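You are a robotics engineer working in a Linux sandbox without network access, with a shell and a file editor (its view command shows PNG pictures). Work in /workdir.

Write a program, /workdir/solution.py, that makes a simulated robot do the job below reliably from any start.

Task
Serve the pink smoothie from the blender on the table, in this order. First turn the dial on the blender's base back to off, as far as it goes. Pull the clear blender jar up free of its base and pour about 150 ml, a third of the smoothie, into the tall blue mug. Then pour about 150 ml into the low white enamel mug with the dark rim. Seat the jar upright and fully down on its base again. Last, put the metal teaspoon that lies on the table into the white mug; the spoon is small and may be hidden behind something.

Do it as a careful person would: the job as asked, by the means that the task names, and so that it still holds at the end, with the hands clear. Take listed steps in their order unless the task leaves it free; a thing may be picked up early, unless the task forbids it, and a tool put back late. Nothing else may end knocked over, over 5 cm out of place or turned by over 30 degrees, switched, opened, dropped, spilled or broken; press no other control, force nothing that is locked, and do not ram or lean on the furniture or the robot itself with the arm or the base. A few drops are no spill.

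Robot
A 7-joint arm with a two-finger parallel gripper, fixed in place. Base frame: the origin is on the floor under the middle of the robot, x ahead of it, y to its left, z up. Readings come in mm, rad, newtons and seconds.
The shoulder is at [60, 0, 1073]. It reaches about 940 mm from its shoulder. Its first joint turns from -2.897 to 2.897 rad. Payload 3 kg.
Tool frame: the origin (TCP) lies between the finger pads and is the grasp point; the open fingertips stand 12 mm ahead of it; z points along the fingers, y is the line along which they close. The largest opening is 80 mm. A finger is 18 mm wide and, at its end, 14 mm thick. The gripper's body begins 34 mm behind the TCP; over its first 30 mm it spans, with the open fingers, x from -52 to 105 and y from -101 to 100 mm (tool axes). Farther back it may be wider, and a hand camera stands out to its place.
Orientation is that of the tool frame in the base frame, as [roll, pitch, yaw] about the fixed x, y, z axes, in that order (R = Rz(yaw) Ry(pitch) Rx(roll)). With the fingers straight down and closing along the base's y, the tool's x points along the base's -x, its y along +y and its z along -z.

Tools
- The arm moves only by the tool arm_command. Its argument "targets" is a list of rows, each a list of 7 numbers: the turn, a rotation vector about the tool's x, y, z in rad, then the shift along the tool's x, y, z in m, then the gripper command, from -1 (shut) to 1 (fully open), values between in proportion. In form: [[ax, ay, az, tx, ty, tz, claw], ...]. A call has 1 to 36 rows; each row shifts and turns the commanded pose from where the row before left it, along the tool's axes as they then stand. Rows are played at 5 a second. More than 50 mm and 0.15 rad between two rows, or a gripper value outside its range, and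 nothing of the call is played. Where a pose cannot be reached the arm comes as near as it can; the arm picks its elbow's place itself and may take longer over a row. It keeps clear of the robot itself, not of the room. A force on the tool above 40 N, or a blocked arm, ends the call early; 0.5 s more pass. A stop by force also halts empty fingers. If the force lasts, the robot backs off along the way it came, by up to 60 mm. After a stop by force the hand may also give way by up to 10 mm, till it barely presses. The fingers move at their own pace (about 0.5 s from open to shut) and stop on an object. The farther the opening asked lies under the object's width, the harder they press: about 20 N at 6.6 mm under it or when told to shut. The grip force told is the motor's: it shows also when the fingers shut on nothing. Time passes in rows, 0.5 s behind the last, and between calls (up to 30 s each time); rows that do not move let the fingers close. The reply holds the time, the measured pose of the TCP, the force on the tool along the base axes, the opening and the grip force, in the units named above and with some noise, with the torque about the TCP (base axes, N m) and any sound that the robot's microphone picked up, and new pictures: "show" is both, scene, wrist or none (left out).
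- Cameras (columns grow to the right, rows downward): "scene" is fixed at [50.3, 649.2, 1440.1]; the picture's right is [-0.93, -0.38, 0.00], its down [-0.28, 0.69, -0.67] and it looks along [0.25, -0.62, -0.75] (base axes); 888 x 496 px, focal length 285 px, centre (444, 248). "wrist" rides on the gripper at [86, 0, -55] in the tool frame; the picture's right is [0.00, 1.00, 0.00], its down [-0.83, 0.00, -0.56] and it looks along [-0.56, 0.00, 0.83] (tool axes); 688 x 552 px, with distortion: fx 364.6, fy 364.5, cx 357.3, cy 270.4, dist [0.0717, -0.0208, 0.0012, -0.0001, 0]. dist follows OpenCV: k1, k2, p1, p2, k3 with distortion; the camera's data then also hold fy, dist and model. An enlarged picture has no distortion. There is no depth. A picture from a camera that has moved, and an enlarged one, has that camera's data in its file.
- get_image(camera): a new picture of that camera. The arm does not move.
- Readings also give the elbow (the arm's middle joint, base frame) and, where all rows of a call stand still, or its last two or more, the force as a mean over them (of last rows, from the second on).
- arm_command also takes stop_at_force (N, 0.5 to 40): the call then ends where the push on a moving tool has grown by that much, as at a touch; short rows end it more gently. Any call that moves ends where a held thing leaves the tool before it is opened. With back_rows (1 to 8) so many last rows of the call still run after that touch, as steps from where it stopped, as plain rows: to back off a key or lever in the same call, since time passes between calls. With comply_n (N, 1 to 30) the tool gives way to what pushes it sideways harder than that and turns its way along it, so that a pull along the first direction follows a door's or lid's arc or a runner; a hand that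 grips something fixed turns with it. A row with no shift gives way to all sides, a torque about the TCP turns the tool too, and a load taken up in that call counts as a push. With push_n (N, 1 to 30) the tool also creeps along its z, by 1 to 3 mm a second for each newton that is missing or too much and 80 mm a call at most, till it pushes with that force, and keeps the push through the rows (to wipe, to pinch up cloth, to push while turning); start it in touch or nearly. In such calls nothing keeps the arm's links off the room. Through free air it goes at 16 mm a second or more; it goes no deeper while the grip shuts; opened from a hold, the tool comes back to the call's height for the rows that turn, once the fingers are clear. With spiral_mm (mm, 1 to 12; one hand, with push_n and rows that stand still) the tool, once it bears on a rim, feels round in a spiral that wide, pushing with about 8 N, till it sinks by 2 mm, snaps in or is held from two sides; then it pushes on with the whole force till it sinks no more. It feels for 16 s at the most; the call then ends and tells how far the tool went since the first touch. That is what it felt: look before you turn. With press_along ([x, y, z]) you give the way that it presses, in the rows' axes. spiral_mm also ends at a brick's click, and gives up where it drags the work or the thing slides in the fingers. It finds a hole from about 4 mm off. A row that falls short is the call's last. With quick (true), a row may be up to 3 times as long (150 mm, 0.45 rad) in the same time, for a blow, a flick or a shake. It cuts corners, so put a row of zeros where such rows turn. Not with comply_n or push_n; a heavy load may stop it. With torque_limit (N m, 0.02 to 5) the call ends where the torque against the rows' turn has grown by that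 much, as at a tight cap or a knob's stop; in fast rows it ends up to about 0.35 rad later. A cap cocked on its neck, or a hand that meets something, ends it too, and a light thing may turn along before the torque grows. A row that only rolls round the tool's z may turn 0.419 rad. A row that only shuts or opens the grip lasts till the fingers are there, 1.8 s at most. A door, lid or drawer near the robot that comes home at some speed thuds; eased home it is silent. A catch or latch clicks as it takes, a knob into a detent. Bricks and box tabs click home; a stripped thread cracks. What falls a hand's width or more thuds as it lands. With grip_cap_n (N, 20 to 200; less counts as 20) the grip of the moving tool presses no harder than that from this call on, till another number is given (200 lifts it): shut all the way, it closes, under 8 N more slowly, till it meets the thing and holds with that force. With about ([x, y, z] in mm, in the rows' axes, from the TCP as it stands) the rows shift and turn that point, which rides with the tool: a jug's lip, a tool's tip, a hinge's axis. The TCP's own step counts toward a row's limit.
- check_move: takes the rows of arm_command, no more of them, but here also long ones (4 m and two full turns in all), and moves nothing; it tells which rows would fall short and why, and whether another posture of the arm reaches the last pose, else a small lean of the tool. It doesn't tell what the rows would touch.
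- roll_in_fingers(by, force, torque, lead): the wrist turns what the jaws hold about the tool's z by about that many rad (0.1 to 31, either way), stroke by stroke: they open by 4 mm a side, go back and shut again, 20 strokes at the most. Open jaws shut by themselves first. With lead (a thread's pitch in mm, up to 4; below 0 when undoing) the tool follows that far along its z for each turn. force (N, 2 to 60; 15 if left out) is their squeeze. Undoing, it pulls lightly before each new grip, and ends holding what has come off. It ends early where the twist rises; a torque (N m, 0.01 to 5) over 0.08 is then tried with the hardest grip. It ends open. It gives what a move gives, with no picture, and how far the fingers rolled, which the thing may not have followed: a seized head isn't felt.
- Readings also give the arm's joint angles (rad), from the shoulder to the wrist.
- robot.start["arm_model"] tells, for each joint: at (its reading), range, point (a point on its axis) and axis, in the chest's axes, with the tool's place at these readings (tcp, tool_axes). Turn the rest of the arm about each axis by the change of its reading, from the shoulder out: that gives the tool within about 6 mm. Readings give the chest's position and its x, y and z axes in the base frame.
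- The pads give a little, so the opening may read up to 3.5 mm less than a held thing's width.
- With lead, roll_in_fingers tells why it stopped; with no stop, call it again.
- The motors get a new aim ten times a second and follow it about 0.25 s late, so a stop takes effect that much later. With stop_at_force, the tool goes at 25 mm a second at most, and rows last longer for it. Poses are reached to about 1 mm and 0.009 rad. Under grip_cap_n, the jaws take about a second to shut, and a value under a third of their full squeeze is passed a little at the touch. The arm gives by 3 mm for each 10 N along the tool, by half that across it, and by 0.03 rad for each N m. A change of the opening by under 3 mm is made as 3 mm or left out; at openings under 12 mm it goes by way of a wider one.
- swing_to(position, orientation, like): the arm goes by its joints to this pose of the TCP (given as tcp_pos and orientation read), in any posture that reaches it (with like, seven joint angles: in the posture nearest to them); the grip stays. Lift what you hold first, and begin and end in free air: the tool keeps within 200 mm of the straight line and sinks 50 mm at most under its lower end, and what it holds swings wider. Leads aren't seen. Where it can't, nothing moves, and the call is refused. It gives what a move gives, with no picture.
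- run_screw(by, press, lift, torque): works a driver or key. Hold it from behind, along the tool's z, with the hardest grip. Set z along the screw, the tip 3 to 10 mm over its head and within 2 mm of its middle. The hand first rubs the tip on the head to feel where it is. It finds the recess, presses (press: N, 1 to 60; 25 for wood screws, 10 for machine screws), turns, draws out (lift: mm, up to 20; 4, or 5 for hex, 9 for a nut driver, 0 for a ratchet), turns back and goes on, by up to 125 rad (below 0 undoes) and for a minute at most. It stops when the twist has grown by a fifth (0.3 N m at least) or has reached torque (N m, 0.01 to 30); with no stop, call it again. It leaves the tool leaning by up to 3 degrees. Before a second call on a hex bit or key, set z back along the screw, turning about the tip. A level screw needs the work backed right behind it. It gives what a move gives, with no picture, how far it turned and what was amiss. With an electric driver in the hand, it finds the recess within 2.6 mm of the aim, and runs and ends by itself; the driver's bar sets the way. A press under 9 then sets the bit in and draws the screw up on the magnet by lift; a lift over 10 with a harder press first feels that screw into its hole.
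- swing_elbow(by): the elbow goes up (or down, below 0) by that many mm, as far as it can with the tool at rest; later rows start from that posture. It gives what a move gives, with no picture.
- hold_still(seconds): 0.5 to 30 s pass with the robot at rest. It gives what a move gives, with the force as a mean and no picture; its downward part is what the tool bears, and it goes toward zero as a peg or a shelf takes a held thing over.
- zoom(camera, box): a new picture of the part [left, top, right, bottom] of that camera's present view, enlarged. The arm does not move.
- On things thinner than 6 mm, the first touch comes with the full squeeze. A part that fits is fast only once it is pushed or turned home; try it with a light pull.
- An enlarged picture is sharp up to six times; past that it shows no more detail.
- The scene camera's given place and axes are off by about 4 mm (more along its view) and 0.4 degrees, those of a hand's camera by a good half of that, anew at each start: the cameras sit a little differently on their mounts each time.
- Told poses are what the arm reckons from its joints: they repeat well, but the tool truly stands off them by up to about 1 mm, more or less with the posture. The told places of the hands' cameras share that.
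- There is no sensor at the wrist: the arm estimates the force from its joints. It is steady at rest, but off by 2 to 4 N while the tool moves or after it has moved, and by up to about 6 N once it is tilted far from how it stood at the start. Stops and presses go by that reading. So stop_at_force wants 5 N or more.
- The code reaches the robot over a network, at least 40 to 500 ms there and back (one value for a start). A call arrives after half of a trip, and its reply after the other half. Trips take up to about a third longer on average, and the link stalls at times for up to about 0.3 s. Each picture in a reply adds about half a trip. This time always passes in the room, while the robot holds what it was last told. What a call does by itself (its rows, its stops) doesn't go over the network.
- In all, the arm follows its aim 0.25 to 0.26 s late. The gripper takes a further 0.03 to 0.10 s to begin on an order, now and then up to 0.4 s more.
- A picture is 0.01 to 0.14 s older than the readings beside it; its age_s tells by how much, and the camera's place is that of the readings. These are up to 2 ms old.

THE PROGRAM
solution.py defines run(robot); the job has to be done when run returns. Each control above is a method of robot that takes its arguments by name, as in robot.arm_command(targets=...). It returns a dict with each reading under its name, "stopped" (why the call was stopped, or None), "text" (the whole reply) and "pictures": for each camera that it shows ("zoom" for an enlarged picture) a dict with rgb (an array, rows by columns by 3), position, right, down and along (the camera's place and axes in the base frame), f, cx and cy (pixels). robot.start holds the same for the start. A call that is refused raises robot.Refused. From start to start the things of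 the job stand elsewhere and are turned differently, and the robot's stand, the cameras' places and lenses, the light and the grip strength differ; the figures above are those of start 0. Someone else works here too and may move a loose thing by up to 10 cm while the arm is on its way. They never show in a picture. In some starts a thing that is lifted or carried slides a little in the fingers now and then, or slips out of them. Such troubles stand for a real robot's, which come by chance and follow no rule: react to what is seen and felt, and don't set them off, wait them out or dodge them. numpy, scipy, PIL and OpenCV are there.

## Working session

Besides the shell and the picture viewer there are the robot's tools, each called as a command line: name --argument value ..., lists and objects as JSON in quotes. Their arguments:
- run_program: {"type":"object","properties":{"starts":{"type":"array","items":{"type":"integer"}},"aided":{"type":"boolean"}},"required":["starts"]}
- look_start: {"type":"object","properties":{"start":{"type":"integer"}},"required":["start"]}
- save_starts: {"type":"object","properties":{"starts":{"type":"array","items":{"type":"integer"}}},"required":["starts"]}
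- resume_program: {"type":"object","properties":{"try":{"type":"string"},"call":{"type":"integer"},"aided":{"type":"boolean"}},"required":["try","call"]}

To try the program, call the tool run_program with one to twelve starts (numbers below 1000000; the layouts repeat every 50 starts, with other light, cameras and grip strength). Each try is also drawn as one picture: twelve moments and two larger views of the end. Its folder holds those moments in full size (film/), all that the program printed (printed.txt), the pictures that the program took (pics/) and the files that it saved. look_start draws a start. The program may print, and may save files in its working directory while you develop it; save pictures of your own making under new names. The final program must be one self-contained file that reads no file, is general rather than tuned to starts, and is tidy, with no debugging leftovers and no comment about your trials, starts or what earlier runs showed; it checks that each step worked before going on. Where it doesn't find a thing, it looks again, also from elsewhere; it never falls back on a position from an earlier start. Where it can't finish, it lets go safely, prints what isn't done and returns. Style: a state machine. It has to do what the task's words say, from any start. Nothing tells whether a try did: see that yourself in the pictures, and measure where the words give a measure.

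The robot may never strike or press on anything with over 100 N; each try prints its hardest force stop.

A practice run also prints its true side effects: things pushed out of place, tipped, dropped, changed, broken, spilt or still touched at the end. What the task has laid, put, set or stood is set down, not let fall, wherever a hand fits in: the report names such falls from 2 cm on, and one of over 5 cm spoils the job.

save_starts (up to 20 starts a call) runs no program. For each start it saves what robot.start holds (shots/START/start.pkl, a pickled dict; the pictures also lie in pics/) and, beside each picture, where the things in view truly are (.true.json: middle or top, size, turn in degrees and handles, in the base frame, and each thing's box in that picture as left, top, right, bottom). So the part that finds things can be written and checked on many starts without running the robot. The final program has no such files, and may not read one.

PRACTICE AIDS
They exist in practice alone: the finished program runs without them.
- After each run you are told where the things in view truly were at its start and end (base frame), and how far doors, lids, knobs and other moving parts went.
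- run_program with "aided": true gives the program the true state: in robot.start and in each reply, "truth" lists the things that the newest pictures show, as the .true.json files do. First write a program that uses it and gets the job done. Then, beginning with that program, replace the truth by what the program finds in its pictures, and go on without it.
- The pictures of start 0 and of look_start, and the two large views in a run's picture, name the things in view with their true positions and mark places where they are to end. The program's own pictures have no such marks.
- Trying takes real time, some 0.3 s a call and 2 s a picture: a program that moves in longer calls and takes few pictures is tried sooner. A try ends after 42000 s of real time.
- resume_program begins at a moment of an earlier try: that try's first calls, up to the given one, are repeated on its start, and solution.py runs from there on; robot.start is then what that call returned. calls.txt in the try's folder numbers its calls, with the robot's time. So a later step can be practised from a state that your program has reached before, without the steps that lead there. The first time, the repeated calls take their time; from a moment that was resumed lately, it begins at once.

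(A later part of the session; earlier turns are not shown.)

```bash
cd /workdir; cat src/p00_base.py src/p10_picture.py src/p20_kin.py
```

```text
"""Serve the smoothie: dial off, pour into both mugs, seat the jar, put the spoon into the white mug.

Lengths are in mm and angles in degrees (joints in rad). Places are in the robot's base frame.
A pose is a pair (position, rotation matrix).
"""
import warnings
from collections import Counter
from contextlib import contextmanager, suppress
from dataclasses import dataclass, replace
from enum import Enum, auto
from itertools import chain, product

import cv2
import numpy as np
from scipy.optimize import brentq, minimize
from scipy.spatial.transform import Rotation as Rot

X, Y, UP = np.eye(3)
TABLE = 760.0


class Trouble(Exception):
    """A step did not work out."""


# ---------------------------------------------------------------- geometry

def unit(v):
    v = np.asarray(v, float)
    return v / np.linalg.norm(v, axis=-1, keepdims=True)


def heading(angle):
    angle = np.radians(angle)
    return np.stack([np.cos(angle), np.sin(angle), 0 * angle], -1)


def bearing(v):
    return np.degrees(np.arctan2(v[..., 1], v[..., 0]))


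def wrap(angle):
    return (angle + 180) % 360 - 180


def apart(a, b):
    """The distance between two places, seen from above."""
    return np.linalg.norm(np.asarray(a)[..., :2] - np.asarray(b)[..., :2], axis=-1)


def turn(axis, angle):
    return Rot.from_rotvec(np.multiply.outer(np.radians(angle), unit(axis))).as_matrix()


def frame(z, x):
    z = unit(z)
    x = unit(x - z * (x @ z))
    return np.column_stack([x, np.cross(z, x), z])


def circle(count):
    return heading(np.arange(count) * 360 / count)


def between(a, b, step=30.0, swing=6.0):
    """Evenly spaced poses that lead from pose a to pose b."""
    spin = Rot.from_matrix(a[1].T @ b[1]).as_rotvec()
    count = int(max(np.linalg.norm(b[0] - a[0]) / step, np.degrees(np.linalg.norm(spin)) / swing)) + 1
    return [(a[0] + (b[0] - a[0]) * s, a[1] @ Rot.from_rotvec(spin * s).as_matrix())
            for s in np.arange(1, count + 1) / count]


def ramp(value, low, high):
    return np.clip((value - low) / (high - low), 0, 1)


def refine(score, start, steps, rounds=300):
    """The nearest peak of a score, and its height."""
    start = np.asarray(start, float)
    simplex = start + np.vstack([np.zeros(len(start)), np.diag(steps)])
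    best = minimize(lambda v: -score(v), start, method='Nelder-Mead',
                    options={'initial_simplex': simplex, 'xatol': 0.03, 'fatol': 1e-4, 'maxfev': rounds})
    return best.x, -best.fun


# ---------------------------------------------------------------- pictures

CAMERA_AT = np.array([85.6, 0.0, -54.6])
CAMERA_AXES = turn(Y, -34.23) @ turn(UP, 90)
FINGER_SLOPE = 0.2  # the fingers may hide whatever lies farther below the hand camera's axis


class Picture:
    """A picture with its camera, read at places in the room."""

    def __init__(self, data, on_hand=True, mount_error=(0, 0, 0)):
        self.rgb = np.asarray(data['rgb'], np.float32)
        self.axes = np.column_stack([data['right'], data['down'], data['along']])
        facing = self.axes @ CAMERA_AXES.T
        self.tool = data['position'] - facing @ CAMERA_AT, facing
        self.eye = data['position'] + facing @ mount_error
        self.focal = np.array([data['f'], data.get('fy') or data['f']], float)
        self.centre = np.array([data['cx'], data['cy']], float)
        self.lens = data.get('dist')
        self.size = np.array(self.rgb.shape[1::-1])
        self.on_hand = on_hand

    def pixels(self, points):
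        ray = (points - self.eye) @ self.axes
        slope = ray[..., :2] / np.maximum(ray[..., 2:], 1e-3)
        if self.lens is not None:
            k1, k2, p1, p2 = self.lens[:4]
            x, y = slope[..., 0], slope[..., 1]
            r2 = np.minimum(x * x + y * y, 2.2)
            gain = 1 + k1 * r2 + k2 * r2 * r2
            slope = np.stack([x * gain + 2 * p1 * x * y + p2 * (r2 + 2 * x * x),
                              y * gain + p1 * (r2 + 2 * y * y) + 2 * p2 * x * y], -1)
        return self.centre + self.focal * slope

    def shows(self, points, past_fingers=True):
        pixels = self.pixels(points)
        inside = ((pixels > 2) & (pixels < self.size - 2)).all(-1)
        if self.on_hand and past_fingers:
            inside &= pixels[..., 1] < self.centre[1] + self.focal[1] * FINGER_SLOPE
        return inside

    def scale(self, point):
        """Pixels per mm at a place."""
        return self.focal[0] / max((point - self.eye) @ self.axes[:, 2], 1.0)

    def blurred(self, sigma):
        return cv2.GaussianBlur(self.rgb, (0, 0), max(sigma, 0.5))

    def sample(self, points, image=None):
        return read(self.rgb if image is None else image, self.pixels(points))


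def read(image, pixels):
    """An image's values at any array of pixel places."""
    flat = np.clip(pixels.reshape(-1, 2) - 0.5, -1e4, 1e4).astype(np.float32)
    padded = np.pad(flat, ((0, 1024 - len(flat) % 1024), (0, 0))).reshape(-1, 1024, 2)
    values = cv2.remap(image, padded, None, cv2.INTER_LINEAR, borderMode=cv2.BORDER_REPLICATE)
    return values.reshape(-1, *image.shape[2:])[:len(flat)].reshape(*pixels.shape[:-1], *image.shape[2:])


def grid(centre, reach, step):
    """A level square of places round a centre; its rows run along y and its columns along x."""
    span = np.arange(-int(reach / step), int(reach / step) + 1) * step
    x, y = np.meshgrid(span, span)
    return centre + np.stack([x, y, 0 * x], -1)


def mount_error(picture, opening):
    """How far the hand camera sits off its told place, from the seams between the white fingers and their dark pads."""
    at, facing = picture.tool
    seam = np.vstack([np.linspace((9, 9.1, 9), (9, 9.1, -5), 14), np.linspace((8, 7.6, -6), (-7, 7.6, -6), 7)])
    seam = seam + Y * opening / 2
    light = picture.blurred(1).mean(-1)

    def score(error, gap=0.3):
        white, dark = (np.vstack([seam + Y * s, (seam + Y * s) * [1, -1, 1]]) for s in (gap, -gap))
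        white, dark = (picture.sample(at + (side - error[..., None, :]) @ facing.T, light) for side in (white, dark))
        return (np.tanh((white - dark) / 80) * ramp(white, 60, 200)).mean(-1)

    errors = np.array(list(product(np.arange(-10, 10.1, 0.8), repeat=3)))
    return refine(score, errors[score(errors, 0.6).argmax()], [0.4] * 3)[0]


# ---------------------------------------------------------------- the arm and the room it moves in

HAND_SKIN = np.array(
    [(0, y, -57, 23) for y in range(-84, 85, 21)] + [(0, y, -84, 28) for y in range(-78, 79, 26)]
    + [(0, 0, -140, 52), (0, -70, -122, 32), (0, 70, -122, 32), (-40, 0, -65, 25), (95, 0, -67, 22),
       (60, 0, -85, 12), (0, -15, -22, 15), (0, 15, -22, 15)], float)
WRIST_SKIN = np.array([(0, 0, -190, 54), (0, 0, -250, 54)], float)


class Kinematics:
    """The arm's joints and a skin of spheres, for many postures at once."""

    def __init__(self, start):
        model = start['arm_model']
        chest, axes = np.array(start['chest position']), np.array(start['chest axes'])
        self.home = np.array(model['at'])
        self.low, self.high = np.array(model['range']).T
        self.points = chest + np.array(model['point']) @ axes
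        self.axes = np.array([unit(a) for a in np.array(model['axis']) @ axes])
        self.tcp = np.array(start['tcp_pos'])
        self.tool = Rot.from_euler('xyz', start['orientation']).as_matrix()
        self.cross = np.cross(np.eye(3)[None], self.axes[:, None, :])
        self.shoulder = self.points[1]
        elbow, wrist = self.points[3], self.points[5]
        upper, hinge, fore, side = self.axes[2:6]
        skin = [(2, self.shoulder + upper * s, 62) for s in (130, 200, 270)]
        skin += [(3, elbow + hinge * s, 60) for s in (-55, 0, 55)]
        skin += [(4, wrist - fore * back + side * out, r) for back, out, r in (
            (300, 0, 62), (230, 0, 60), (180, 45, 52), (130, 80, 42), (80, 90, 44), (0, 78, 56), (0, 35, 56))]
        skin += [(5, wrist - side * 5, 54)]
        for link, balls in ((5, WRIST_SKIN), (6, HAND_SKIN)):
            skin += [(link, self.tcp + self.tool @ ball[:3], ball[3]) for ball in balls]
        self.link = np.array([s[0] for s in skin])
        self.hand = self.link == 6
        self.skin = np.array([s[1] for s in skin])
        self.radii = np.array([s[2] for s in skin], float)

    def links(self, q):
        turn, shift = np.tile(np.eye(3), (len(q), 1, 1)), np.zeros((len(q), 3))
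        turns, shifts = [], []
        for k, point, angle in zip(self.cross, self.points, (q - self.home).T):
            angle = angle[:, None, None]
            after = turn @ (np.eye(3) + np.sin(angle) * k + (1 - np.cos(angle)) * (k @ k))
            turn, shift = after, shift + (turn - after) @ point
            turns.append(turn)
            shifts.append(shift)
        return np.stack(turns, 1), np.stack(shifts, 1)

    def tool_pose(self, q):
        turns, shifts = self.links(q)
        return turns[:, 6] @ self.tcp + shifts[:, 6], turns[:, 6] @ self.tool

    def spheres(self, q):
        turns, shifts = self.links(q)
        return np.einsum('nsij,sj->nsi', turns[:, self.link], self.skin) + shifts[:, self.link]

    def solve(self, q, p, R, steps=40):
        """Postures near q that put the tool at (p, R), and which of them got there."""
        for _ in range(steps):
            turns, shifts = self.links(q)
            tcp = turns[:, 6] @ self.tcp + shifts[:, 6]
            twist = Rot.from_matrix(R @ (turns[:, 6] @ self.tool).transpose(0, 2, 1)).as_rotvec()
            error = np.hstack([(p - tcp) / 300, twist])
            miss = np.linalg.norm(error, axis=1)
            if miss.max() < 1e-3:
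                break
            axes = np.einsum('nkij,kj->nki', turns, self.axes)
            points = np.einsum('nkij,kj->nki', turns, self.points) + shifts
            jac = np.concatenate([np.cross(axes, tcp[:, None] - points) / 300, axes], 2)
            for _ in range(2):
                gram = jac.transpose(0, 2, 1) @ jac + 2e-3 * np.eye(6)
                step = (jac @ np.linalg.solve(gram, error[..., None]))[..., 0]
                stuck = ((q <= self.low) & (step < 0)) | ((q >= self.high) & (step > 0))
                jac = jac * ~stuck[..., None]
            step *= np.minimum(1, 0.4 / np.maximum(np.abs(step).max(1, keepdims=True), 1e-9))
            q = np.clip(q + step, self.low, self.high)
        return q, miss < 4e-3

    def slack(self, q):
        """How far the postures are from the joints' stops and from a stretched elbow, in rad."""
        return np.minimum(np.minimum(q - self.low, self.high - q).min(-1), q[..., 3] - 0.55)

    def seeds(self, count, rng):
        return rng.uniform(self.low, self.high, (count, 7)) * [0.6, 0.8, 0.7, 1, 0.9, 1, 1]
```

```bash
cd /workdir; cat src/p30_arm.py src/p35_jar.py
```

```text
class Room:
    """What the arm keeps clear of: known things as upright cylinders, unknown ones as a bank round the job."""

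    MAST = np.array([(-165, 165, 45, 0, 1500), (-125, 157, 85, 1480, 1650), (60, 0, 85, 0, 1120)], float)
    WAYS = circle(48)[:, :2]

    def __init__(self):
        self.things = {}
        self.ground = {'robot': (0, 0, 330)}

    def put(self, name, *cylinders):
        """Each cylinder is (place, radius, height over the table of its foot, and of its top)."""
        self.things[name] = [(*at[:2], radius, TABLE + foot, TABLE + top) for at, radius, foot, top in cylinders]

    def clear_ground(self, name, at, radius):
        self.ground[name] = (*at[:2], radius)

    @contextmanager
    def without(self, name):
        parts = self.things.pop(name, [])
        try:
            yield
        finally:
            self.things[name] = parts

    def beyond(self, points):
        """How far places lie outside the ground that the things of the job and the robot span."""
        discs = np.array(list(self.ground.values()), float)
        edge = (discs[:, :2] @ self.WAYS.T + discs[:, 2:]).max(0)
        return (points[..., :2] @ self.WAYS.T - edge).max(-1)

    def to_things(self, points, ignore=()):
        cylinders = [c for name, parts in self.things.items() if name not in ignore for c in parts]
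        return to_cylinders(points, cylinders) if cylinders else np.full(points.shape[:-1], np.inf)

    def gaps(self, points, ignore=()):
        height, out = points[..., 2] - TABLE, self.beyond(points)
        bank = np.maximum(np.maximum(-out, (height - 110 - out) / 1.4), height - (300 if self.things else 365))
        flat = 0 if 'flat things' in ignore else 28
        return np.minimum(np.minimum(height - flat, bank), self.to_things(points, ignore))

    def in_sight(self, eye, targets, ignore=(), margin=0):
        return np.all([self.to_things(targets + share * (eye - targets), ignore) > margin
                       for share in np.linspace(0.01, 0.8, 30)], 0)


def to_cylinders(points, cylinders):
    cylinders = np.asarray(cylinders)
    side = apart(points[..., None, :], cylinders) - cylinders[:, 2]
    over = np.maximum(points[..., None, 2] - cylinders[:, 4], cylinders[:, 3] - points[..., None, 2])
    return (np.hypot(np.maximum(side, 0), np.maximum(over, 0)) + np.minimum(np.maximum(side, over), 0)).min(-1)


NO_LOAD = np.zeros((0, 4))


class Arm:
    """Moves, grips and looks."""

    def __init__(self, robot, room):
        self.robot, self.room = robot, room
        self.state = robot.start
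        self.kin = Kinematics(robot.start)
        self.rng = np.random.default_rng(1)
        self.opening = float(np.clip(self.width, 0, 80))
        self.first_view = Picture(robot.start['pictures']['wrist'])
        self.mount_errors = [mount_error(self.first_view, self.width)]
        self.load = NO_LOAD  # spheres round what the hand holds, in the tool's frame

    @property
    def pose(self):
        return np.array(self.state['tcp_pos'], float), Rot.from_euler('xyz', self.state['orientation']).as_matrix()

    @property
    def joints(self):
        return np.array(self.state['joint angles'], float)

    @property
    def width(self):
        return self.state['grip_width']

    def call(self, tool, **arguments):
        reply = getattr(self.robot, tool)(**arguments)
        if 'tcp_pos' in reply:
            self.state = reply
        return reply

    def play(self, rows, **options):
        """Plays rows of (turn, shift in mm); tells why they were stopped, if they were."""
        rows = [[*map(float, spin), *map(float, shift / 1000), self.opening / 40 - 1] for spin, shift in rows]
        for first in range(0, len(rows), 36):
            stopped = self.call('arm_command', targets=rows[first:first + 36], **options)['stopped']
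            if stopped:
                return stopped
        return None

    def follow(self, poses, speed=150.0, spin=35.0, rest=0, **options):
        """Takes the tool through poses at no more than speed (mm/s) and spin (degrees/s)."""
        at, rows = self.pose, []
        for goal in poses:
            for pose in between(at, goal, speed / 5, spin / 5):
                rows.append((Rot.from_matrix(at[1].T @ pose[1]).as_rotvec(), (pose[0] - at[0]) @ at[1]))
                at = pose
        return self.play(rows + [np.zeros((2, 3))] * rest, **options)

    def move(self, poses, **options):
        """Follows poses that should be free."""
        stopped = self.follow(poses, **options)
        if stopped:
            raise Trouble(stopped)

    def touch(self, pose, force=7):
        """Creeps to a pose, or till the tool meets something; tells how far short of it the tool stays."""
        self.follow([pose], speed=8, stop_at_force=force)
        return np.linalg.norm(self.pose[0] - pose[0])

    @contextmanager
    def way_back(self, *poses):
        """Backs out through these poses if there is trouble."""
        try:
            yield
        except Trouble:
            self.follow(poses, speed=60, spin=20)
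            raise

    def grip(self, opening, rows=2, **options):
        self.opening = float(opening)
        self.play([np.zeros((2, 3))] * rows, **options)
        return self.width

    @contextmanager
    def loaded(self, load):
        """Plans as if the hand held another load."""
        real, self.load = self.load, load
        try:
            yield
        finally:
            self.load = real

    def clearance(self, postures, ignore=()):
        """The least gap between the arm and the room; only the hand and its load may come near what is ignored."""
        balls, radii, hand = self.kin.spheres(postures), self.kin.radii, self.kin.hand
        at, facing = self.kin.tool_pose(postures)
        load = at[:, None] + self.load[:, :3] @ facing.transpose(0, 2, 1)
        return np.hstack([self.room.gaps(balls[:, ~hand]) - radii[~hand],
                          self.room.gaps(balls[:, hand], ignore) - radii[hand],
                          self.room.gaps(load, (*ignore, 'flat things')) - self.load[:, 3],
                          to_cylinders(balls[:, 6:], Room.MAST) - radii[6:] - 10,
                          to_cylinders(balls[:, :6], Room.MAST[:2]) - radii[:6] - 10]).min(1)

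    def rehearse(self, postures, paths, which, ignore=()):
        """Follows paths in thought, one from each posture; tells the room left on each, and its postures."""
        at, facing = (np.array([[pose[part] for pose in path] for path in paths])[which] for part in (0, 1))
        margin, postures, traces = np.full(len(which), np.inf), postures.copy(), []
        for step in range(at.shape[1]):
            live = np.flatnonzero(margin > -20)
            if len(live):
                postures[live], reached = self.kin.solve(postures[live], at[live, step], facing[live, step], 10)
                room = np.minimum(self.clearance(postures[live], ignore), self.kin.slack(postures[live]) * 130)
                margin[live] = np.minimum(margin[live], np.where(reached, room, -100))
            traces.append(postures.copy())
        return margin, np.stack(traces, 1)

    def options(self, paths, ignore=(), tries=8):
        """Ways to follow some paths: the number of the path, the room left on it and the postures along it."""
        which = np.repeat(np.arange(len(paths)), tries)
        seeds = self.kin.seeds(len(which), self.rng)
        seeds[::tries] = self.joints
        first, _ = self.kin.solve(seeds, *(np.array([path[0][part] for path in paths])[which] for part in (0, 1)))
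        return which, *self.rehearse(first, paths, which, ignore)

    def way_is_free(self, a, b, need):
        line = np.linspace(a, b, int(np.abs(a - b).max() / 0.05) + 2)
        return self.clearance(line).min() >= need and self.kin.tool_pose(line)[1][:, 2, 2].max() < 0.45

    def ways(self, goal):
        """Free ways through the joints' space to a posture, the shorter ones first."""
        here = self.joints
        need = min(35, self.clearance(np.array([here, goal])).min() - 3)
        if self.way_is_free(here, goal, need):
            yield [goal]
        scatter = self.rng.normal(size=(600, 7)) * np.linspace(0.1, 1.0, 600)[:, None]
        vias = np.clip((here + goal) / 2 + scatter, self.kin.low + 0.2, self.kin.high - 0.2)
        for via in vias[(self.clearance(vias) > 50) & (self.kin.slack(vias) > 0.1)][:120]:
            if self.way_is_free(here, via, need) and self.way_is_free(via, goal, need):
                yield [via, goal]

    def swing(self, posture):
        at, facing = self.kin.tool_pose(posture[None])
        with warnings.catch_warnings():
            warnings.simplefilter('ignore')
            angles = Rot.from_matrix(facing[0]).as_euler('xyz')
        try:
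            reply = self.call('swing_to', position=at[0].tolist(), orientation=angles.tolist(), like=posture.tolist())
        except self.robot.Refused:
            return False
        if reply['stopped']:
            raise Trouble('the arm met something on its way')
        return True

    def travel(self, goal):
        """Goes to a posture by the joints; tells whether there was a way."""
        for attempt in range(4):
            way = next(self.ways(goal), None)
            if way is None:
                return False
            stops = []
            for a, b in zip([self.joints] + way, way):
                stops += list(np.linspace(a, b, int(np.abs(a - b).max() * (attempt + 1) / 1.5) + 2)[1:])
            if all(self.swing(stop) for stop in stops):
                return True
        return False

    def take(self, which, margin, traces, costs=0.0, need=8):
        """Goes to the start of the handiest of some options, and tells the number of its path; None if none has room."""
        cost = costs + 0.7 * np.linalg.norm(traces[:, 0] - self.joints, axis=1) + 60 / np.clip(margin, 1, 60)
        for k in [k for k in np.argsort(cost) if margin[k] > need][:6]:
            if self.travel(traces[k, 0]):
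                return which[k]
        return None

    def go_to_start(self, paths, costs=0.0, ignore=(), need=8, tries=8):
        """Goes to the first pose of the handiest of some paths, and tells its number; None if none has room."""
        which, margin, traces = self.options(paths, ignore, tries)
        return self.take(which, margin, traces, np.broadcast_to(costs, len(paths))[which], need)

    def aim(self, target, eyes, costs=0.0):
        """Points the hand camera at a target from one of some places; tells whether it could."""
        rolls = circle(8)
        paths = []
        for eye, top in product(eyes, rolls):
            facing = frame(target - eye, top + UP * 0.01) @ turn(Y, 21)
            paths.append([(eye - facing @ CAMERA_AT, facing)])
        costs = np.repeat(np.broadcast_to(costs, len(eyes)), len(rolls))
        return bool(paths) and self.go_to_start(paths, costs, need=25) is not None

    def picture(self, camera='wrist'):
        data = self.call('get_image', camera=camera)['pictures'][camera]
        if camera != 'wrist':
            return Picture(data, on_hand=False)
        if len(self.mount_errors) < 5 and self.width > 75:
            self.mount_errors.append(mount_error(Picture(data), self.width))
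        return Picture(data, mount_error=np.median(self.mount_errors, 0))

    def close_up(self, target, reach):
        """An enlarged picture from the hand of what lies within reach of a target."""
        at, facing = self.pose
        view, target = self.first_view, self.first_view.tool[0] + self.first_view.tool[1] @ ((target - at) @ facing)
        half = np.minimum(max(reach * view.scale(target), 46) * view.size / view.size[1], view.size / 2)
        middle = np.clip(view.pixels(target), half, view.size - half)
        reply = self.call('zoom', camera='wrist', box=[int(v) for v in (*(middle - half), *(middle + half))])
        return Picture(reply['pictures']['zoom'], mount_error=np.median(self.mount_errors, 0))


# ---------------------------------------------------------------- the jar
# Its frame: the origin under the middle of its foot, z up along its axis, x away from its handle.

SEAT = 135.0  # of the jar's foot over the table
JAR_HEIGHT = 223.0
BAR, BAR_RADIUS = -103.7, 7.5  # the handle's upright bar
LIP = np.array([73.0, 0.0, JAR_HEIGHT])


def wall(height):
    return np.interp(height, (0, 55, 105, 165, 195, 223), (49.5, 60, 63, 66, 67, 74))


def bore(height):
    return wall(height) - 3


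def jar_axes(way, tilt):
    return turn(UP, way) @ turn(Y, tilt)


def jar_marks():
    """Points on the strokes of the jar's scale."""
    strokes = [((-72, z), (-63, z)) for z in (68, 105.5, 143, 180.5)]
    strokes += [((-52.3, 174.5), (-52.3, 186.5)), ((-53.3, 186), (-58.3, 178)), ((-58, 177.5), (-50, 177.5))]
    way, z = np.vstack([np.linspace(a, b, 6) for a, b in strokes]).T
    return heading(way) * (wall(z)[:, None] + 0.6) + UP * z[:, None]


def jar_outline(eye):
    """Points on the jar's outline as seen from places in its frame, and the outline's direction at each."""
    count = len(eye)
    ring = circle(48)
    rim = np.broadcast_to([ring * 72.7 + UP * JAR_HEIGHT, np.cross(UP, ring)], (count, 2, 48, 3))
    parts = [(rim[:, 0], rim[:, 1])]
    z = np.linspace(70, 195, 14)
    slope = (wall(z + 8) - wall(z - 8)) / 16
    graze = np.degrees(np.arccos(np.clip((wall(z) + slope * (eye[:, 2:] - z)) / apart(eye, UP)[:, None], -1, 1)))
    across = unit(np.cross(UP, eye - X * BAR))[:, None]
    for side in (1, -1):
        out = heading(bearing(eye)[:, None] + side * graze)
        parts.append((out * wall(z)[:, None] + UP * z[:, None], out * slope[:, None] + UP))
        bar = X * BAR + UP * np.linspace(90, 178, 12)[:, None] + across * side * BAR_RADIUS
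        parts.append((bar, np.broadcast_to(UP, bar.shape)))
    bend = np.array([-96.3, 0, 191.9])
    above = unit(np.cross(eye - bend, across[:, 0]))[:, None]
    cos, sin, _ = heading(np.linspace(25, 155, 10)).T[..., None]
    parts.append((bend + (across * cos + above * sin) * BAR_RADIUS, above * cos - across * sin))
    return (np.concatenate(part, 1) for part in zip(*parts))


class JarSight:
    """Tells how well poses of the clear jar agree with the edges and dark strokes in a picture."""

    def __init__(self, picture, near):
        self.picture = picture
        self.grain = grain = max(0.7, 0.35 * picture.scale(near))
        colour = np.log(picture.blurred(grain) + 25)
        dx, dy = (cv2.Sobel(colour, -1, *order) * grain / 8 for order in ((1, 0), (0, 1)))
        xx, yy, xy = (cv2.GaussianBlur(m.sum(-1), (0, 0), grain) for m in (dx * dx, dy * dy, dx * dy))
        norm = (xx + yy + cv2.GaussianBlur(xx + yy, (0, 0), 3 * grain)) / 2 + 1e-4
        light = colour.mean(-1)
        disc = cv2.getStructuringElement(cv2.MORPH_ELLIPSE, (int(4 * grain) * 2 + 1,) * 2)
        dark = ramp(cv2.morphologyEx(light, cv2.MORPH_BLACKHAT, disc), 0.03, 0.3)
        self.field = np.dstack([(yy - xx) / norm, -2 * xy / norm, dark - cv2.blur(dark, (25, 25))]).astype(np.float32)

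    def agreement(self, feet, axes, blur):
        picture = self.picture
        field = cv2.GaussianBlur(self.field, (0, 0), blur * self.grain) if blur else self.field
        points, along = (p @ axes.transpose(0, 2, 1) for p in
                         jar_outline(np.einsum('ni,nij->nj', picture.eye - feet, axes)))
        points, marks = feet[:, None] + points, feet[:, None] + jar_marks() @ axes.transpose(0, 2, 1)
        pixels = picture.pixels(points)
        dx, dy = np.moveaxis(unit(picture.pixels(points + along) - pixels + 1e-9), -1, 0)
        values = read(field, pixels)
        edges = (values[..., 0] * (dx * dx - dy * dy) + values[..., 1] * 2 * dx * dy) * picture.shows(points)
        strokes = picture.sample(marks, field)[..., 2] * picture.shows(marks)
        return (edges.sum(1) + 1.5 * strokes.sum(1)) / 100


def fit_jar(sights, poses_of, guess, spread, rng):
    """The values near a guess whose pose agrees best with the sights, and how well it does."""
    def rate(values, blur=0):
        poses = poses_of(values)
        agreement = np.mean([sight.agreement(*poses, blur) for sight in sights], 0)
        return agreement - 0.004 * (((values - guess) / spread) ** 2).sum(1)

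    guess, spread = np.array(guess, float), np.array(spread, float)
    values = guess + rng.normal(size=(4000, len(guess))) * spread * rng.uniform(0.1, 1.3, (4000, 1))
    for blur, scatter in ((4, 0.2), (2.5, 0.12), (1.5, 0.07), (0, 0.03), (0, 0.01)):
        best = values[np.argsort(-rate(values, blur))[:40]]
        mixes = best[rng.integers(40, size=(3, 800))]
        values = np.vstack([best, mixes[0] + 0.3 * (mixes[1] - mixes[2]) * (rng.random((800, 1)) < 0.6)
                            + rng.normal(size=mixes[0].shape) * spread * scatter])
    scores = rate(values)
    return values[scores.argmax()], scores.max()


def propped_lean(height, depth):
    """The lean at which the handle's lower corner rests on the hand's body, for a pinch at this height and depth."""
    return 53.5 - 1.25 * (height - 125.3) + 0.011 * (height - 125.3) ** 2 + 0.85 * (depth + 0.7)


def jar_in_hand(values):
    """The jar's poses in the tool's frame.

    The values: the pinch's height on the jar, the bar's way out of the pads' middle, the tool's lean past the propped
    one, the jar's twist about the bar, its pry between the pads and its shift across them.
    """
    height, depth, lean, twist, pry, shift = np.moveaxis(np.asarray(values, float), -1, 0)
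    lean = lean + propped_lean(height, depth)
    bar_axes = turn(UP, pry) @ turn(Y, -lean) @ frame(X, UP)
    axes = bar_axes @ turn(UP, twist)
    pinch = UP * 3 + bar_axes[..., 0] * depth[..., None] + Y * shift[..., None]
    return pinch - axes[..., 0] * BAR - axes[..., 2] * height[..., None], axes


def rocked(seat, way, tilt):
    """The jar's pose when it is tipped forward on the edge of its foot, which keeps inside the collar."""
    axes = jar_axes(way, tilt)
    inward = np.maximum(0.25 * tilt, 25 * np.tan(np.radians(tilt + 11)) - 8.5)
    return seat + heading(way) * (48 - np.asarray(inward)[..., None]) - axes[..., 0] * 48, axes


def jar_on_base(seat, values):
    """The jar's poses on the base, for its way, its tilt forward and sideways, and its foot's shift in x and y."""
    way, tilt, sideways, x, y = np.moveaxis(np.asarray(values, float), -1, 0)
    axes = jar_axes(way, tilt) @ turn(X, sideways)
    return seat + np.stack([x, y, wall(0) * np.hypot(axes[..., 2, 0], axes[..., 2, 1])], -1), axes


def sight_on_base(pictures, seat, guess, spread, rng):
    sights = [JarSight(picture, seat + UP * 140) for picture in pictures]
    return fit_jar(sights, lambda values: jar_on_base(seat, values), guess, spread, rng)


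def sight_in_hand(picture, guess, spread, rng):
    at, facing = picture.tool

    def poses(values):
        feet, axes = jar_in_hand(values)
        return at + feet @ facing.T, facing @ axes

    return fit_jar([JarSight(picture, at + facing @ [80, 0, 100])], poses, guess, spread, rng)
```

```bash
cd /workdir; cat src/p40_find.py src/p50_paths.py
```

```text
# ---------------------------------------------------------------- finding things

@dataclass(eq=False)
class Mug:
    name: str
    height: float
    radius: float
    bore: float
    floor: float
    handle_width: float
    at: np.ndarray = None
    handle: float = None
    home: np.ndarray = None  # where it belongs, while it is set aside
    lift: float = 0.0  # how high it is carried there
    served: float = 0.0  # ml
    stained: bool = False

    @property
    def top(self):
        return self.at + UP * self.height


def peaks(places, scores, least, spacing=50, count=3):
    """The best places that lie apart from each other, with their scores."""
    found, scores = [], scores.copy()
    while len(found) < count and len(scores) and scores.max() > least:
        k = scores.argmax()
        found.append((places[k], scores[k]))
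        scores[apart(places, places[k]) < spacing] = -np.inf
    return found


def tint(rgb):
    return (rgb[..., 0] - rgb[..., 1]) / (rgb[..., 0] + 10)


def pinkness(rgb):
    red, green, blue = np.moveaxis(rgb, -1, 0)
    depth, hue = tint(rgb), (blue - green) / np.maximum(red - green, 5)
    return ramp(depth, 0.06, 0.22) * ramp(depth, 0.65, 0.55) * ramp(hue, -0.3, -0.1) * ramp(red, 40, 70)


def spot_smoothie(picture):
    """Rough places of the blender, by the pink in its jar."""
    places = grid(UP * (TABLE + 185), 1000, 6)
    pink = picture.sample(places, pinkness(picture.blurred(1))) * picture.shows(places, past_fingers=False)
    score = 1.4 * cv2.blur(pink, (13, 13)) - 1.4 * cv2.blur(pink, (45, 45))
    score[apart(places, UP) < 250] = 0
    return [(at - UP * 185, s) for at, s in peaks(places.reshape(-1, 3), score.ravel(), 0.4, 120)]


def fit_smoothie(pictures, near, reach=30):
    """The axis of the upright jar and the level in it, from the smoothie's outline; also the fit's quality."""
    maps = [pinkness(p.blurred(0.7 * p.scale(near + UP * 190))) for p in pictures]

    def score(guess, gap=0.8):
        level = guess[..., 2:]
        axis = guess * [1, 1, 0] + UP * (TABLE + SEAT)
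        total = 0
        for picture, pink in zip(pictures, maps):
            away = bearing(near - picture.eye)
            ways = heading(away + np.r_[np.linspace(-75, 75, 15), [-100, 100] * 3])
            height = np.concatenate([level.repeat(15, -1), level * np.repeat([0.9, 0.8, 0.7], 2)], -1)[..., None]
            inner, outer = (picture.sample(axis[..., None, :] + UP * height + ways * (bore(height) + s), pink)
                            for s in (-gap, gap))
            total = total + np.sqrt(np.maximum(inner - outer, 0)).mean(-1)
        return total / len(pictures)

    guesses = np.array([grid(near * [1, 1, 0] + UP * level, reach, 2.5) for level in np.arange(20, 100, 2.5)])
    guesses = guesses.reshape(-1, 3)
    best, quality = refine(score, guesses[score(guesses, 2.5).argmax()], [1.5] * 3)
    return np.r_[best[:2], TABLE], best[2], quality


def rim_score(picture, mug, near, gap, by_colour):
    """A function that tells how much places look like the middle of this mug's rim."""
    colour = np.log(picture.blurred(0.4 * gap * picture.scale(near)) + 12)
    light, blue = colour.mean(-1), colour[..., 2] - colour[..., 0]
    layers = np.dstack([light, blue - np.median(blue[light > np.percentile(light, 60)])])
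    ways = circle(40)

    def step(contrast):
        return np.maximum(contrast, 0) / (np.abs(contrast) + 0.08)

    def score(centres):
        def ring(radius):
            return np.moveaxis(picture.sample(centres[..., None, :] + ways * radius, layers), -1, 0)

        if mug.name == 'white':
            inner, rim, outer = ring(41.2 - gap), ring(42.5), ring(43.8 + gap)
            votes = step(inner[0] - rim[0]) * (0.6 + 0.4 * step(outer[0] - rim[0]))
            return (votes * (0.5 + 0.5 * ramp(rim[1] - inner[1], 0, 0.08))).mean(-1)
        wall, inner, rim, outer = ring(30), ring(35.6 - gap), ring(35.6 + gap), ring(39 + gap)
        votes = 0.7 * step(rim[0] - inner[0]) + 0.3 * step(np.abs(rim - outer).sum(0))
        blue_enough = ramp(np.median(wall[1], -1), 0.02, 0.12) * ramp(rim[1].mean(-1), -0.02, 0.04)
        return votes.mean(-1) * (blue_enough if by_colour else 1)

    return score


def spot_mug(picture, mug, near, reach, least=0.3, tinted=False):
    """Places where the mug may stand, the likeliest first, with the quality of each."""
    near = near + UP * mug.height
    gap = max(0.8, 1.2 / picture.scale(near))
    places = grid(near, reach, 2.5).reshape(-1, 3)
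    places = places[picture.shows(places, past_fingers=False)]
    rough, fine = (rim_score(picture, mug, near, g, not (tinted or mug.stained)) for g in (gap + 1, gap))
    scores = np.concatenate([rough(part) for part in np.array_split(places, len(places) // 8000 + 1)])
    found = [refine(lambda xy: fine(np.r_[xy, near[2]]), at[:2], [1, 1]) for at, _ in peaks(places, scores, 0.15)]
    return sorted([(np.r_[xy, TABLE], s) for xy, s in found if s > least], key=lambda f: -f[1])


def find_handle(picture, mug):
    """The way that a mug's handle points, from a view from above; None if that is unclear."""
    ways = np.arange(0, 360, 1.0)
    colour = picture.blurred(0.5 * picture.scale(mug.top))
    colour = colour / np.percentile(colour, 70, axis=(0, 1))

    def bar(radii):
        spokes, across = mug.top - UP * 15 + heading(ways)[:, None] * radii[:, None], heading(ways + 90)[:, None]
        score = 1
        for side in (1, -1):
            inner, outer, farther = (picture.sample(spokes + across * side * (mug.handle_width / 2 + s), colour)
                                     for s in (-1.2, 1.2, 3.6))
            edge = np.abs(inner - outer).sum(-1) - 2 * np.abs(outer - farther).sum(-1)
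            score = score * (np.sqrt(ramp(edge, 0.02, 0.5)) * ramp(picture.sample(spokes, colour).mean(-1), 0.3, 0.45)).mean(1)
        return score

    score = np.maximum(bar(np.linspace(49, 65, 9)) - bar(np.linspace(78, 90, 7)), 0)
    best = bearing((heading(ways) * (score[:, None] >= 0.8 * score.max())).sum(0))
    return best if score.max() > 0.05 + 1.5 * score[np.abs(wrap(ways - best)) > 20].max() else None


def fit_serving(picture, mug):
    """The ml in a mug, by the far edge of the smoothie in a slanted view; None if no such edge shows."""
    colour = picture.blurred(0.3 * picture.scale(mug.top))
    ways = heading(bearing(mug.at - picture.eye) + np.linspace(-50, 50, 25))
    levels = np.arange(mug.floor + 4, mug.height - 8, 0.25)
    within, inner, outer = (picture.sample(mug.at + UP * levels[:, None, None] + ways * (mug.bore + s), colour)
                            for s in (-3, -0.5, 0.5))
    score = np.median(np.log((inner[..., 0] + 12) / (outer[..., 0] + 12)) + 2 * np.abs(tint(inner) - tint(outer)), 1)
    score *= np.median(tint(within), 1) > 0.15
    return np.pi * mug.bore ** 2 * (levels[score.argmax()] - mug.floor) / 1000 if score.max() > 0.08 else None


def clutter(pictures, room, places, near):
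    """How little places look like the bare table that lies round another place: 0 if bare, 1 if not or unseen."""
    total, views = np.full((2, *places.shape[:-1]), 0.01)
    for picture in pictures:
        light = np.log(picture.blurred(1.2).mean(-1) + 12)
        edges = cv2.dilate(np.hypot(*np.gradient(light)).astype(np.float32), None)
        around = near + circle(48) * np.array([70, 100, 130])[:, None, None]
        around = around[picture.shows(around)]
        if len(around) > 40:
            off = np.abs(picture.sample(places, light) - np.percentile(picture.sample(around, light), 65))
            odd = np.maximum(ramp(off, 0.45, 0.8), ramp(picture.sample(places, edges), 0.025, 0.06))
            seen = picture.shows(places) & room.in_sight(picture.eye, places, margin=5)
            total, views = total + odd * seen, views + seen
    return total / views


def dial_pose(blender, way, out=0.0):
    """The middle of the ridge on the dial; x is to the right as seen from the front, and z out of its face."""
    axes = turn(UP, way) @ frame(turn(Y, -5.2) @ X, Y)
    return blender + heading(way) * (102 + np.asarray(out)[..., None]) + UP * 62.1, axes


def redness(rgb):
    red, green, blue = np.moveaxis(rgb, -1, 0)
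    return ramp((red - np.maximum(green, blue)) / (red + 40), 0.05, 0.45).astype(np.float32)


def spot_knob(pictures, blender):
    """Ways that the dial may face, the likeliest first: it is dark from every side and has a red mark in front."""
    ways = np.arange(0, 360, 2.0)
    at, axes = dial_pose(blender, ways)
    knob = np.vstack([circle(12) * radius - UP * 13 for radius in (5, 13)])
    face = np.vstack([circle(36) * radius for radius in (8, 11, 14)])
    knob, face = (at[:, None] + points @ axes.transpose(0, 2, 1) for points in (knob, face))
    dark, views, red = np.zeros(len(ways)), np.full(len(ways), 0.5), np.zeros(len(ways))
    for picture in pictures:
        colour = picture.blurred(0.4 * picture.scale(blender))
        askew = np.where(picture.shows(at), np.abs(wrap(ways - bearing(picture.eye - blender))), 180)
        darkness = ramp(picture.sample(knob, colour).mean(-1), 90, 50).mean(1)
        dark, views = dark + darkness * (askew < 105), views + (askew < 105)
        red = np.maximum(red, picture.sample(face, redness(colour)).max(1) * (askew < 75))
    return [bearing(way) for way, _ in peaks(heading(ways), dark / views * (0.5 + red), 0.15, 0.4)]


def fit_dial(picture, blender, way):
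    """The way that the dial faces, how far it stands out, its turn from off, by its red mark; also the fit's quality."""
    red = redness(picture.blurred(0.4 * picture.scale(dial_pose(blender, way)[0])))
    stroke = np.linspace(Y * 6, Y * 16, 6)
    around = np.vstack([stroke + X * 2.5, stroke - X * 2.5, [Y * 3, Y * 19] * 3])

    def score(guess):
        at, axes = dial_pose(blender, guess[..., 0], guess[..., 1])
        axes = np.swapaxes(axes @ turn(UP, -guess[..., 2]), -1, -2)
        on, off = (picture.sample(at[..., None, :] + points @ axes, red).mean(-1) for points in (stroke, around))
        return on - off - 0.001 * guess[..., 1] ** 2

    guesses = np.array(list(product(way + np.arange(-24, 24, 0.5), range(-4, 5, 2), range(-10, 91, 5))))
    best, quality = refine(score, guesses[score(guesses).argmax()], [0.4, 1, 3])
    return *best, quality


def spot_jar_handle(pictures, blender):
    """Ways that the standing jar may face (away from its handle), the likeliest first."""
    ways = np.arange(0, 360, 1.0)
    feet = np.tile(blender + UP * SEAT, (len(ways), 1))
    sights = [JarSight(picture, blender + UP * 280) for picture in pictures]
    score = sum(sight.agreement(feet, turn(UP, ways), 1.0) for sight in sights)
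    return [(bearing(way), s) for way, s in peaks(heading(ways), score - np.median(score), 0.0, 0.4)]


SPOON_BOWL = 46.5  # from the spoon's middle to that of its bowl


def spoon_outline(grow=0.0):
    """Points round the spoon's handle and round its bowl; x runs from the middle toward the bowl."""
    x = np.linspace(-65, 18, 12)
    side = np.column_stack([x, np.interp(x, (-65, -45, 18), (4.5, 4.3, 2.0)) + grow, 0 * x])
    handle = np.vstack([side, side * [1, -1, 1], [(-69.5 - grow, 0, 0)] * 2])
    return handle, X * SPOON_BOWL + heading(np.linspace(-150, 150, 21)) * [23 + grow, 14.3 + grow, 0]


def spot_spoon(picture, near, reach, least=0.2):
    """Places where the spoon may lie, each with the way its bowl points and a quality."""
    places = grid(near + UP * 8, reach, 1.5)
    view = picture.sample(places, picture.blurred(0.5 * picture.scale(near)))
    table = cv2.medianBlur(view.astype(np.uint8), 35).astype(np.float32)
    odd = np.log(view + 12) - np.log(table + 12)
    odd = ramp(np.abs(odd).max(-1) + 1.5 * np.abs(odd[..., 0] - odd[..., 2]), 0.08, 0.3).astype(np.float32)
    odd = np.where(picture.shows(places) & (table.mean(-1) > 60), odd, np.float32(0.5))

    def share(points, way):
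        kernel = np.zeros((113, 113), np.float32)
        column, row = np.round((points @ turn(UP, way).T)[:, :2] / 1.5).astype(int).T + 56
        np.add.at(kernel, (row, column), 1 / len(points))
        return cv2.filter2D(odd, -1, kernel, borderType=cv2.BORDER_REPLICATE)

    ways = np.arange(0, 360, 4.0)
    (handle, bowl), (by_handle, by_bowl) = spoon_outline(-2), spoon_outline(7)
    bowl = np.vstack([bowl, spoon_outline(-7)[1]])
    scores = np.array([np.maximum(share(handle, w) - share(by_handle, w), 0)
                       * np.maximum(share(bowl, w) - share(by_bowl, w), 0) for w in ways]) ** 0.5
    guesses = np.dstack([places[..., :2], ways[scores.argmax(0)]]).reshape(-1, 3)
    return [(np.r_[g[:2], TABLE], g[2], s) for g, s in peaks(guesses, scores.max(0).ravel(), least, 70)]


def fit_spoon(picture, at, way):
    """The spoon's place and way, by its outline in a close view; also the fit's quality."""
    colour = np.log(picture.blurred(0.4 * picture.scale(at)) + 12)
    rings = [np.vstack(spoon_outline(grow)) + UP * (TABLE + 8) for grow in (-1.0, 1.0, 3.0)]

    def score(guess):
        middle, axes = (guess * [1, 1, 0])[..., None, :], turn(UP, -guess[..., 2])
        inner, outer, farther = (picture.sample(middle + ring @ axes, colour) for ring in rings)
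        return ramp(np.abs(inner - outer).max(-1) - np.abs(outer - farther).max(-1), -0.1, 0.25).mean(-1)

    shifts = np.array(list(product(np.arange(-16, 17, 2), np.arange(-7, 7.1), [0]))) @ turn(UP, -way)
    guesses = np.vstack([shifts + [*at[:2], way + spin] for spin in np.arange(-7, 7.1)])
    best, quality = refine(score, guesses[score(guesses).argmax()], [0.7] * 3)
    return np.r_[best[:2], TABLE], best[2], quality


def metal_in_smoothie(picture, mug):
    """The mm² of the smoothie's surface in a mug that a thin, pale thing covers."""
    places = grid(mug.at + UP * 40, 45, 1)
    pink = tint(picture.sample(places, picture.blurred(1))).astype(np.float32)
    around = cv2.morphologyEx(pink, cv2.MORPH_CLOSE, cv2.getStructuringElement(cv2.MORPH_ELLIPSE, (15, 15)))
    return ((around > 0.2) & (pink < 0.55 * around) & (apart(places, mug.at) < 28)).sum()
# ---------------------------------------------------------------- paths for the work

def backed(pose, by):
    """A pose drawn back along the fingers."""
    return pose[0] - pose[1][:, 2] * by, pose[1]


def moved(pose, by):
    return pose[0] + by, pose[1]


def dial_push(dial, angle, slope, gap=0.0):
    """The pose of the shut fingers against the tail of the dial's ridge, when the dial stands at an angle."""
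    at, (_, up, out) = dial[0], dial[1].T
    above = turn(out, 22) @ up
    sink = np.radians(slope)
    facing = frame(-out * np.cos(sink) - above * np.sin(sink), out)
    touch = at - turn(out, -angle) @ up * 12 + turn(out, 90 - angle) @ up * (5 + gap)
    corner = touch + 7 * (above / np.tan(sink) - out)
    return corner - np.cross(above, out) * 14 + facing @ [9, 0, -10], facing


def dial_path(dial, angle, slope):
    """Poses far from the dial, near it, and then along the arc till past its stop."""
    near = dial_push(dial, angle, slope, 8)
    far = moved(near, dial[1][:, 2] * 45 + UP * 110)
    return [far, moved(near, dial[1][:, 2] * 25 + UP * 20), near] + [
        dial_push(dial, a, slope) for a in np.linspace(angle, -12, 5)]


def mug_path(mug, goal, way, side, lift):
    """Poses that pinch a mug's rim on one side, set the mug down at a goal and leave it."""
    pinch = mug.top + heading(way) * (mug.radius - 2) - UP * 5, frame(-UP, heading(way + 90 * side))
    there = moved(pinch, goal - mug.at)
    return [moved(pinch, UP * 70), pinch, moved(pinch, UP * lift), moved(there, UP * lift), there, moved(there, UP * 70)]


PINCH = np.array([BAR, 0, 125.0])  # where the jar is held, in its frame
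LIFT_TILT = 21.5  # tipped this far, the jar props its handle's lower corner on the hand
CARRY_HEIGHT = 200.0  # of the jar's lowest point over the table
JAR_SKIN = np.vstack([np.c_[circle(8) * 38 + UP * 12, [14] * 8], [(0, 0, 58, 60), (0, 0, 105, 64), (0, 0, 150, 67)],
                      np.c_[circle(10) * 56 + UP * 190, [13] * 10], np.c_[circle(16) * 68 + UP * 217, [7] * 16]])


def pinching(jar, pinch, way, lean):
    """The tool's pose with its pads at a place on the jar, its fingers along a way and raised by a lean."""
    facing = turn(UP, way) @ turn(Y, -lean) @ frame(X, UP)
    return backed((jar[0] + jar[1] @ pinch, facing), 3)


def rocking_path(seat, way, pinch, tilts, leans):
    """The tool's poses while the jar rocks on its seat from one tilt to another and the tool's lean changes too."""
    return [pinching(rocked(seat, way, tilt), pinch, way, lean)
            for tilt, lean in zip(np.linspace(*tilts, 5), np.linspace(*leans, 5))]


def lift_path(seat, way, lean, tilt=0.0):
    """Poses beside the jar, before its handle, on it, while the jar tips, and with the jar lifted."""
    last = max(tilt, LIFT_TILT)
    rocking = rocking_path(seat, way, PINCH, (tilt, last), (lean, propped_lean(PINCH[2], 0) - last))
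    back = -heading(way)
    beside = seat + back * 207 + UP * 185, frame(-back, UP)
    return [beside, moved(rocking[0], back * 45), *rocking, moved(rocking[-1], back * 3 + UP * (CARRY_HEIGHT - SEAT))]


def lip_rise(tilt):
    """The height of the tipped jar's lip over its lowest point."""
    return (turn(Y, tilt) @ (LIP - X * wall(0)))[2]


def carried(stance):
    """The jar's pose for a stance: its lip's x and y, its lowest point's height over the table, its way and tilt."""
    x, y, low, way, tilt = stance
    axes = jar_axes(way, tilt)
    return np.array([x, y, TABLE + low + lip_rise(tilt)]) - axes @ LIP, axes


def stance_of(jar):
    foot, axes = jar
    lip, tilt = foot + axes @ LIP, np.degrees(np.arccos(axes[2, 2]))
    return np.array([*lip[:2], lip[2] - TABLE - lip_rise(tilt), bearing(axes[:, 0]), tilt])


def stances_through(stances, count):
    """So many stances on each leg from one stance to the next; the wrist, far behind the lip, goes straight."""
    def shifted(stance, by):
        return stance + np.r_[heading(stance[3]) * by, 0, 0]

    stances = np.array(stances)
    stances[:, 3] = np.unwrap(stances[:, 3], period=360)
    wrists = [shifted(stance, -400) for stance in stances]
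    return [shifted(s, 400) for a, b in zip(wrists, wrists[1:]) for s in np.linspace(a, b, count + 1)[1:]]


def holding(jar, hold):
    """The tool's pose for a pose of the jar, with the jar held so in the tool's frame."""
    facing = jar[1] @ hold[1].T
    return jar[0] - facing @ hold[0], facing


def squared(hold):
    """The same hold, with the round jar's x across the line of the pinch, so that the pinch stays level."""
    return hold[0], frame(hold[1][:, 2], np.cross(hold[1][:, 2], Y))


def over_mug(mug, way, tilt, onset, short=12.0, aside=0.0):
    """The stance for pouring; before the flow sets in, the jar's foot stays as high as it is then."""
    lip = mug.at - heading(way) * short + heading(way + 90) * aside
    return np.array([*lip[:2], mug.height + 22 - lip_rise(max(tilt, onset)), way, tilt])


def pour_stances(mug, way, onset, last):
    """Stances high over a mug, for a look at it, ready to pour, at the onset of the flow and at its end."""
    look = over_mug(mug, way, onset - 11, onset, 25, 50) + [0, 0, 15, 0, 0]
    return [np.r_[mug.at[:2], CARRY_HEIGHT, way, 50], look,
            *(over_mug(mug, way, tilt, onset) for tilt in (onset - 5, onset, last))]


def smoothie_volume(tilt, level):
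    """The ml in the tipped jar under a surface that lies so high over the middle of its foot."""
    z, x = np.meshgrid(np.arange(18.5, JAR_HEIGHT), np.arange(-74.5, 75))
    depth = level - z * np.cos(np.radians(tilt)) + x * np.sin(np.radians(tilt))
    return (2 * np.sqrt(np.maximum(bore(z) ** 2 - x ** 2, 0)) * ramp(depth, -0.5, 0.5)).sum() / 1000


def kept_at(tilt):
    """The ml that stay in the jar at a tilt; the thick smoothie stands a little over the lip."""
    return smoothie_volume(tilt, (turn(Y, tilt) @ (LIP - X * 3))[2] + 2.5)


def tilt_that_keeps(volume):
    return brentq(lambda tilt: kept_at(tilt) - np.clip(volume, 30, 800), 40, 100, xtol=0.01)


def in_tool(skin, hold):
    """Spheres round a thing, in the frame of the tool that holds it so."""
    return np.column_stack([hold[0] + skin[:, :3] @ hold[1].T, skin[:, 3]])


SPOON_SKIN = np.array([(x, 0, 8, r) for x, r in ((-64, 6), (-40, 6), (-15, 6), (10, 6), (35, 14), (56, 14))], float)


def spoon_pinch(place, lean, side):
    """The pose that pinches the spoon's handle, in the frame of the lying spoon.

    The hand leans toward the handle's end; its camera is over the bowl (side 1) or away from it (side -1).
    """
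    facing = turn(Y, -lean) @ frame(-UP, X * side)
    return backed((X * place + UP * 9 * np.sin(np.radians(lean)), facing), 12)


def spoon_pick_path(at, way, grip):
    """Poses down to the handle of the lying spoon."""
    tcp, facing = spoon_pinch(*grip)
    pose = at + turn(UP, way) @ tcp, turn(UP, way) @ facing
    return [moved(pose, UP * 150), moved(pose, UP * 30), pose]


def spoon_drag_path(bowl, shift, spin, way, lean, side):
    """Poses that bring the shut fingertips down on the spoon's bowl, shift and spin it, and leave it."""
    tcp, facing = spoon_pinch(9 * np.cos(np.radians(lean)), lean, side)
    press, there = ((at + turn(UP, w) @ tcp + UP * 4, turn(UP, w) @ facing)
                    for at, w in ((bowl, way), (bowl + shift, way + spin)))
    return [moved(press, UP * 110), moved(press, UP * 14), press, there, moved(there, UP * 110)]


def spoon_drop_path(mug, way, slope, grip):
    """Poses with the spoon's tip high over a mug, near its floor, just over it, and with the hand drawn back."""
    axes = turn(UP, way) @ turn(Y, slope)
    tip = mug.at + heading(way) * 0.62 * (90 - slope) + UP * (mug.floor + 4)
    tcp, facing = spoon_pinch(*grip)
    pose = tip + axes @ (tcp - X * 70), axes @ facing
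    return [moved(pose, UP * (mug.height + 30)), moved(pose, UP * 20), pose, moved(backed(pose, 30), UP * 70)]
```

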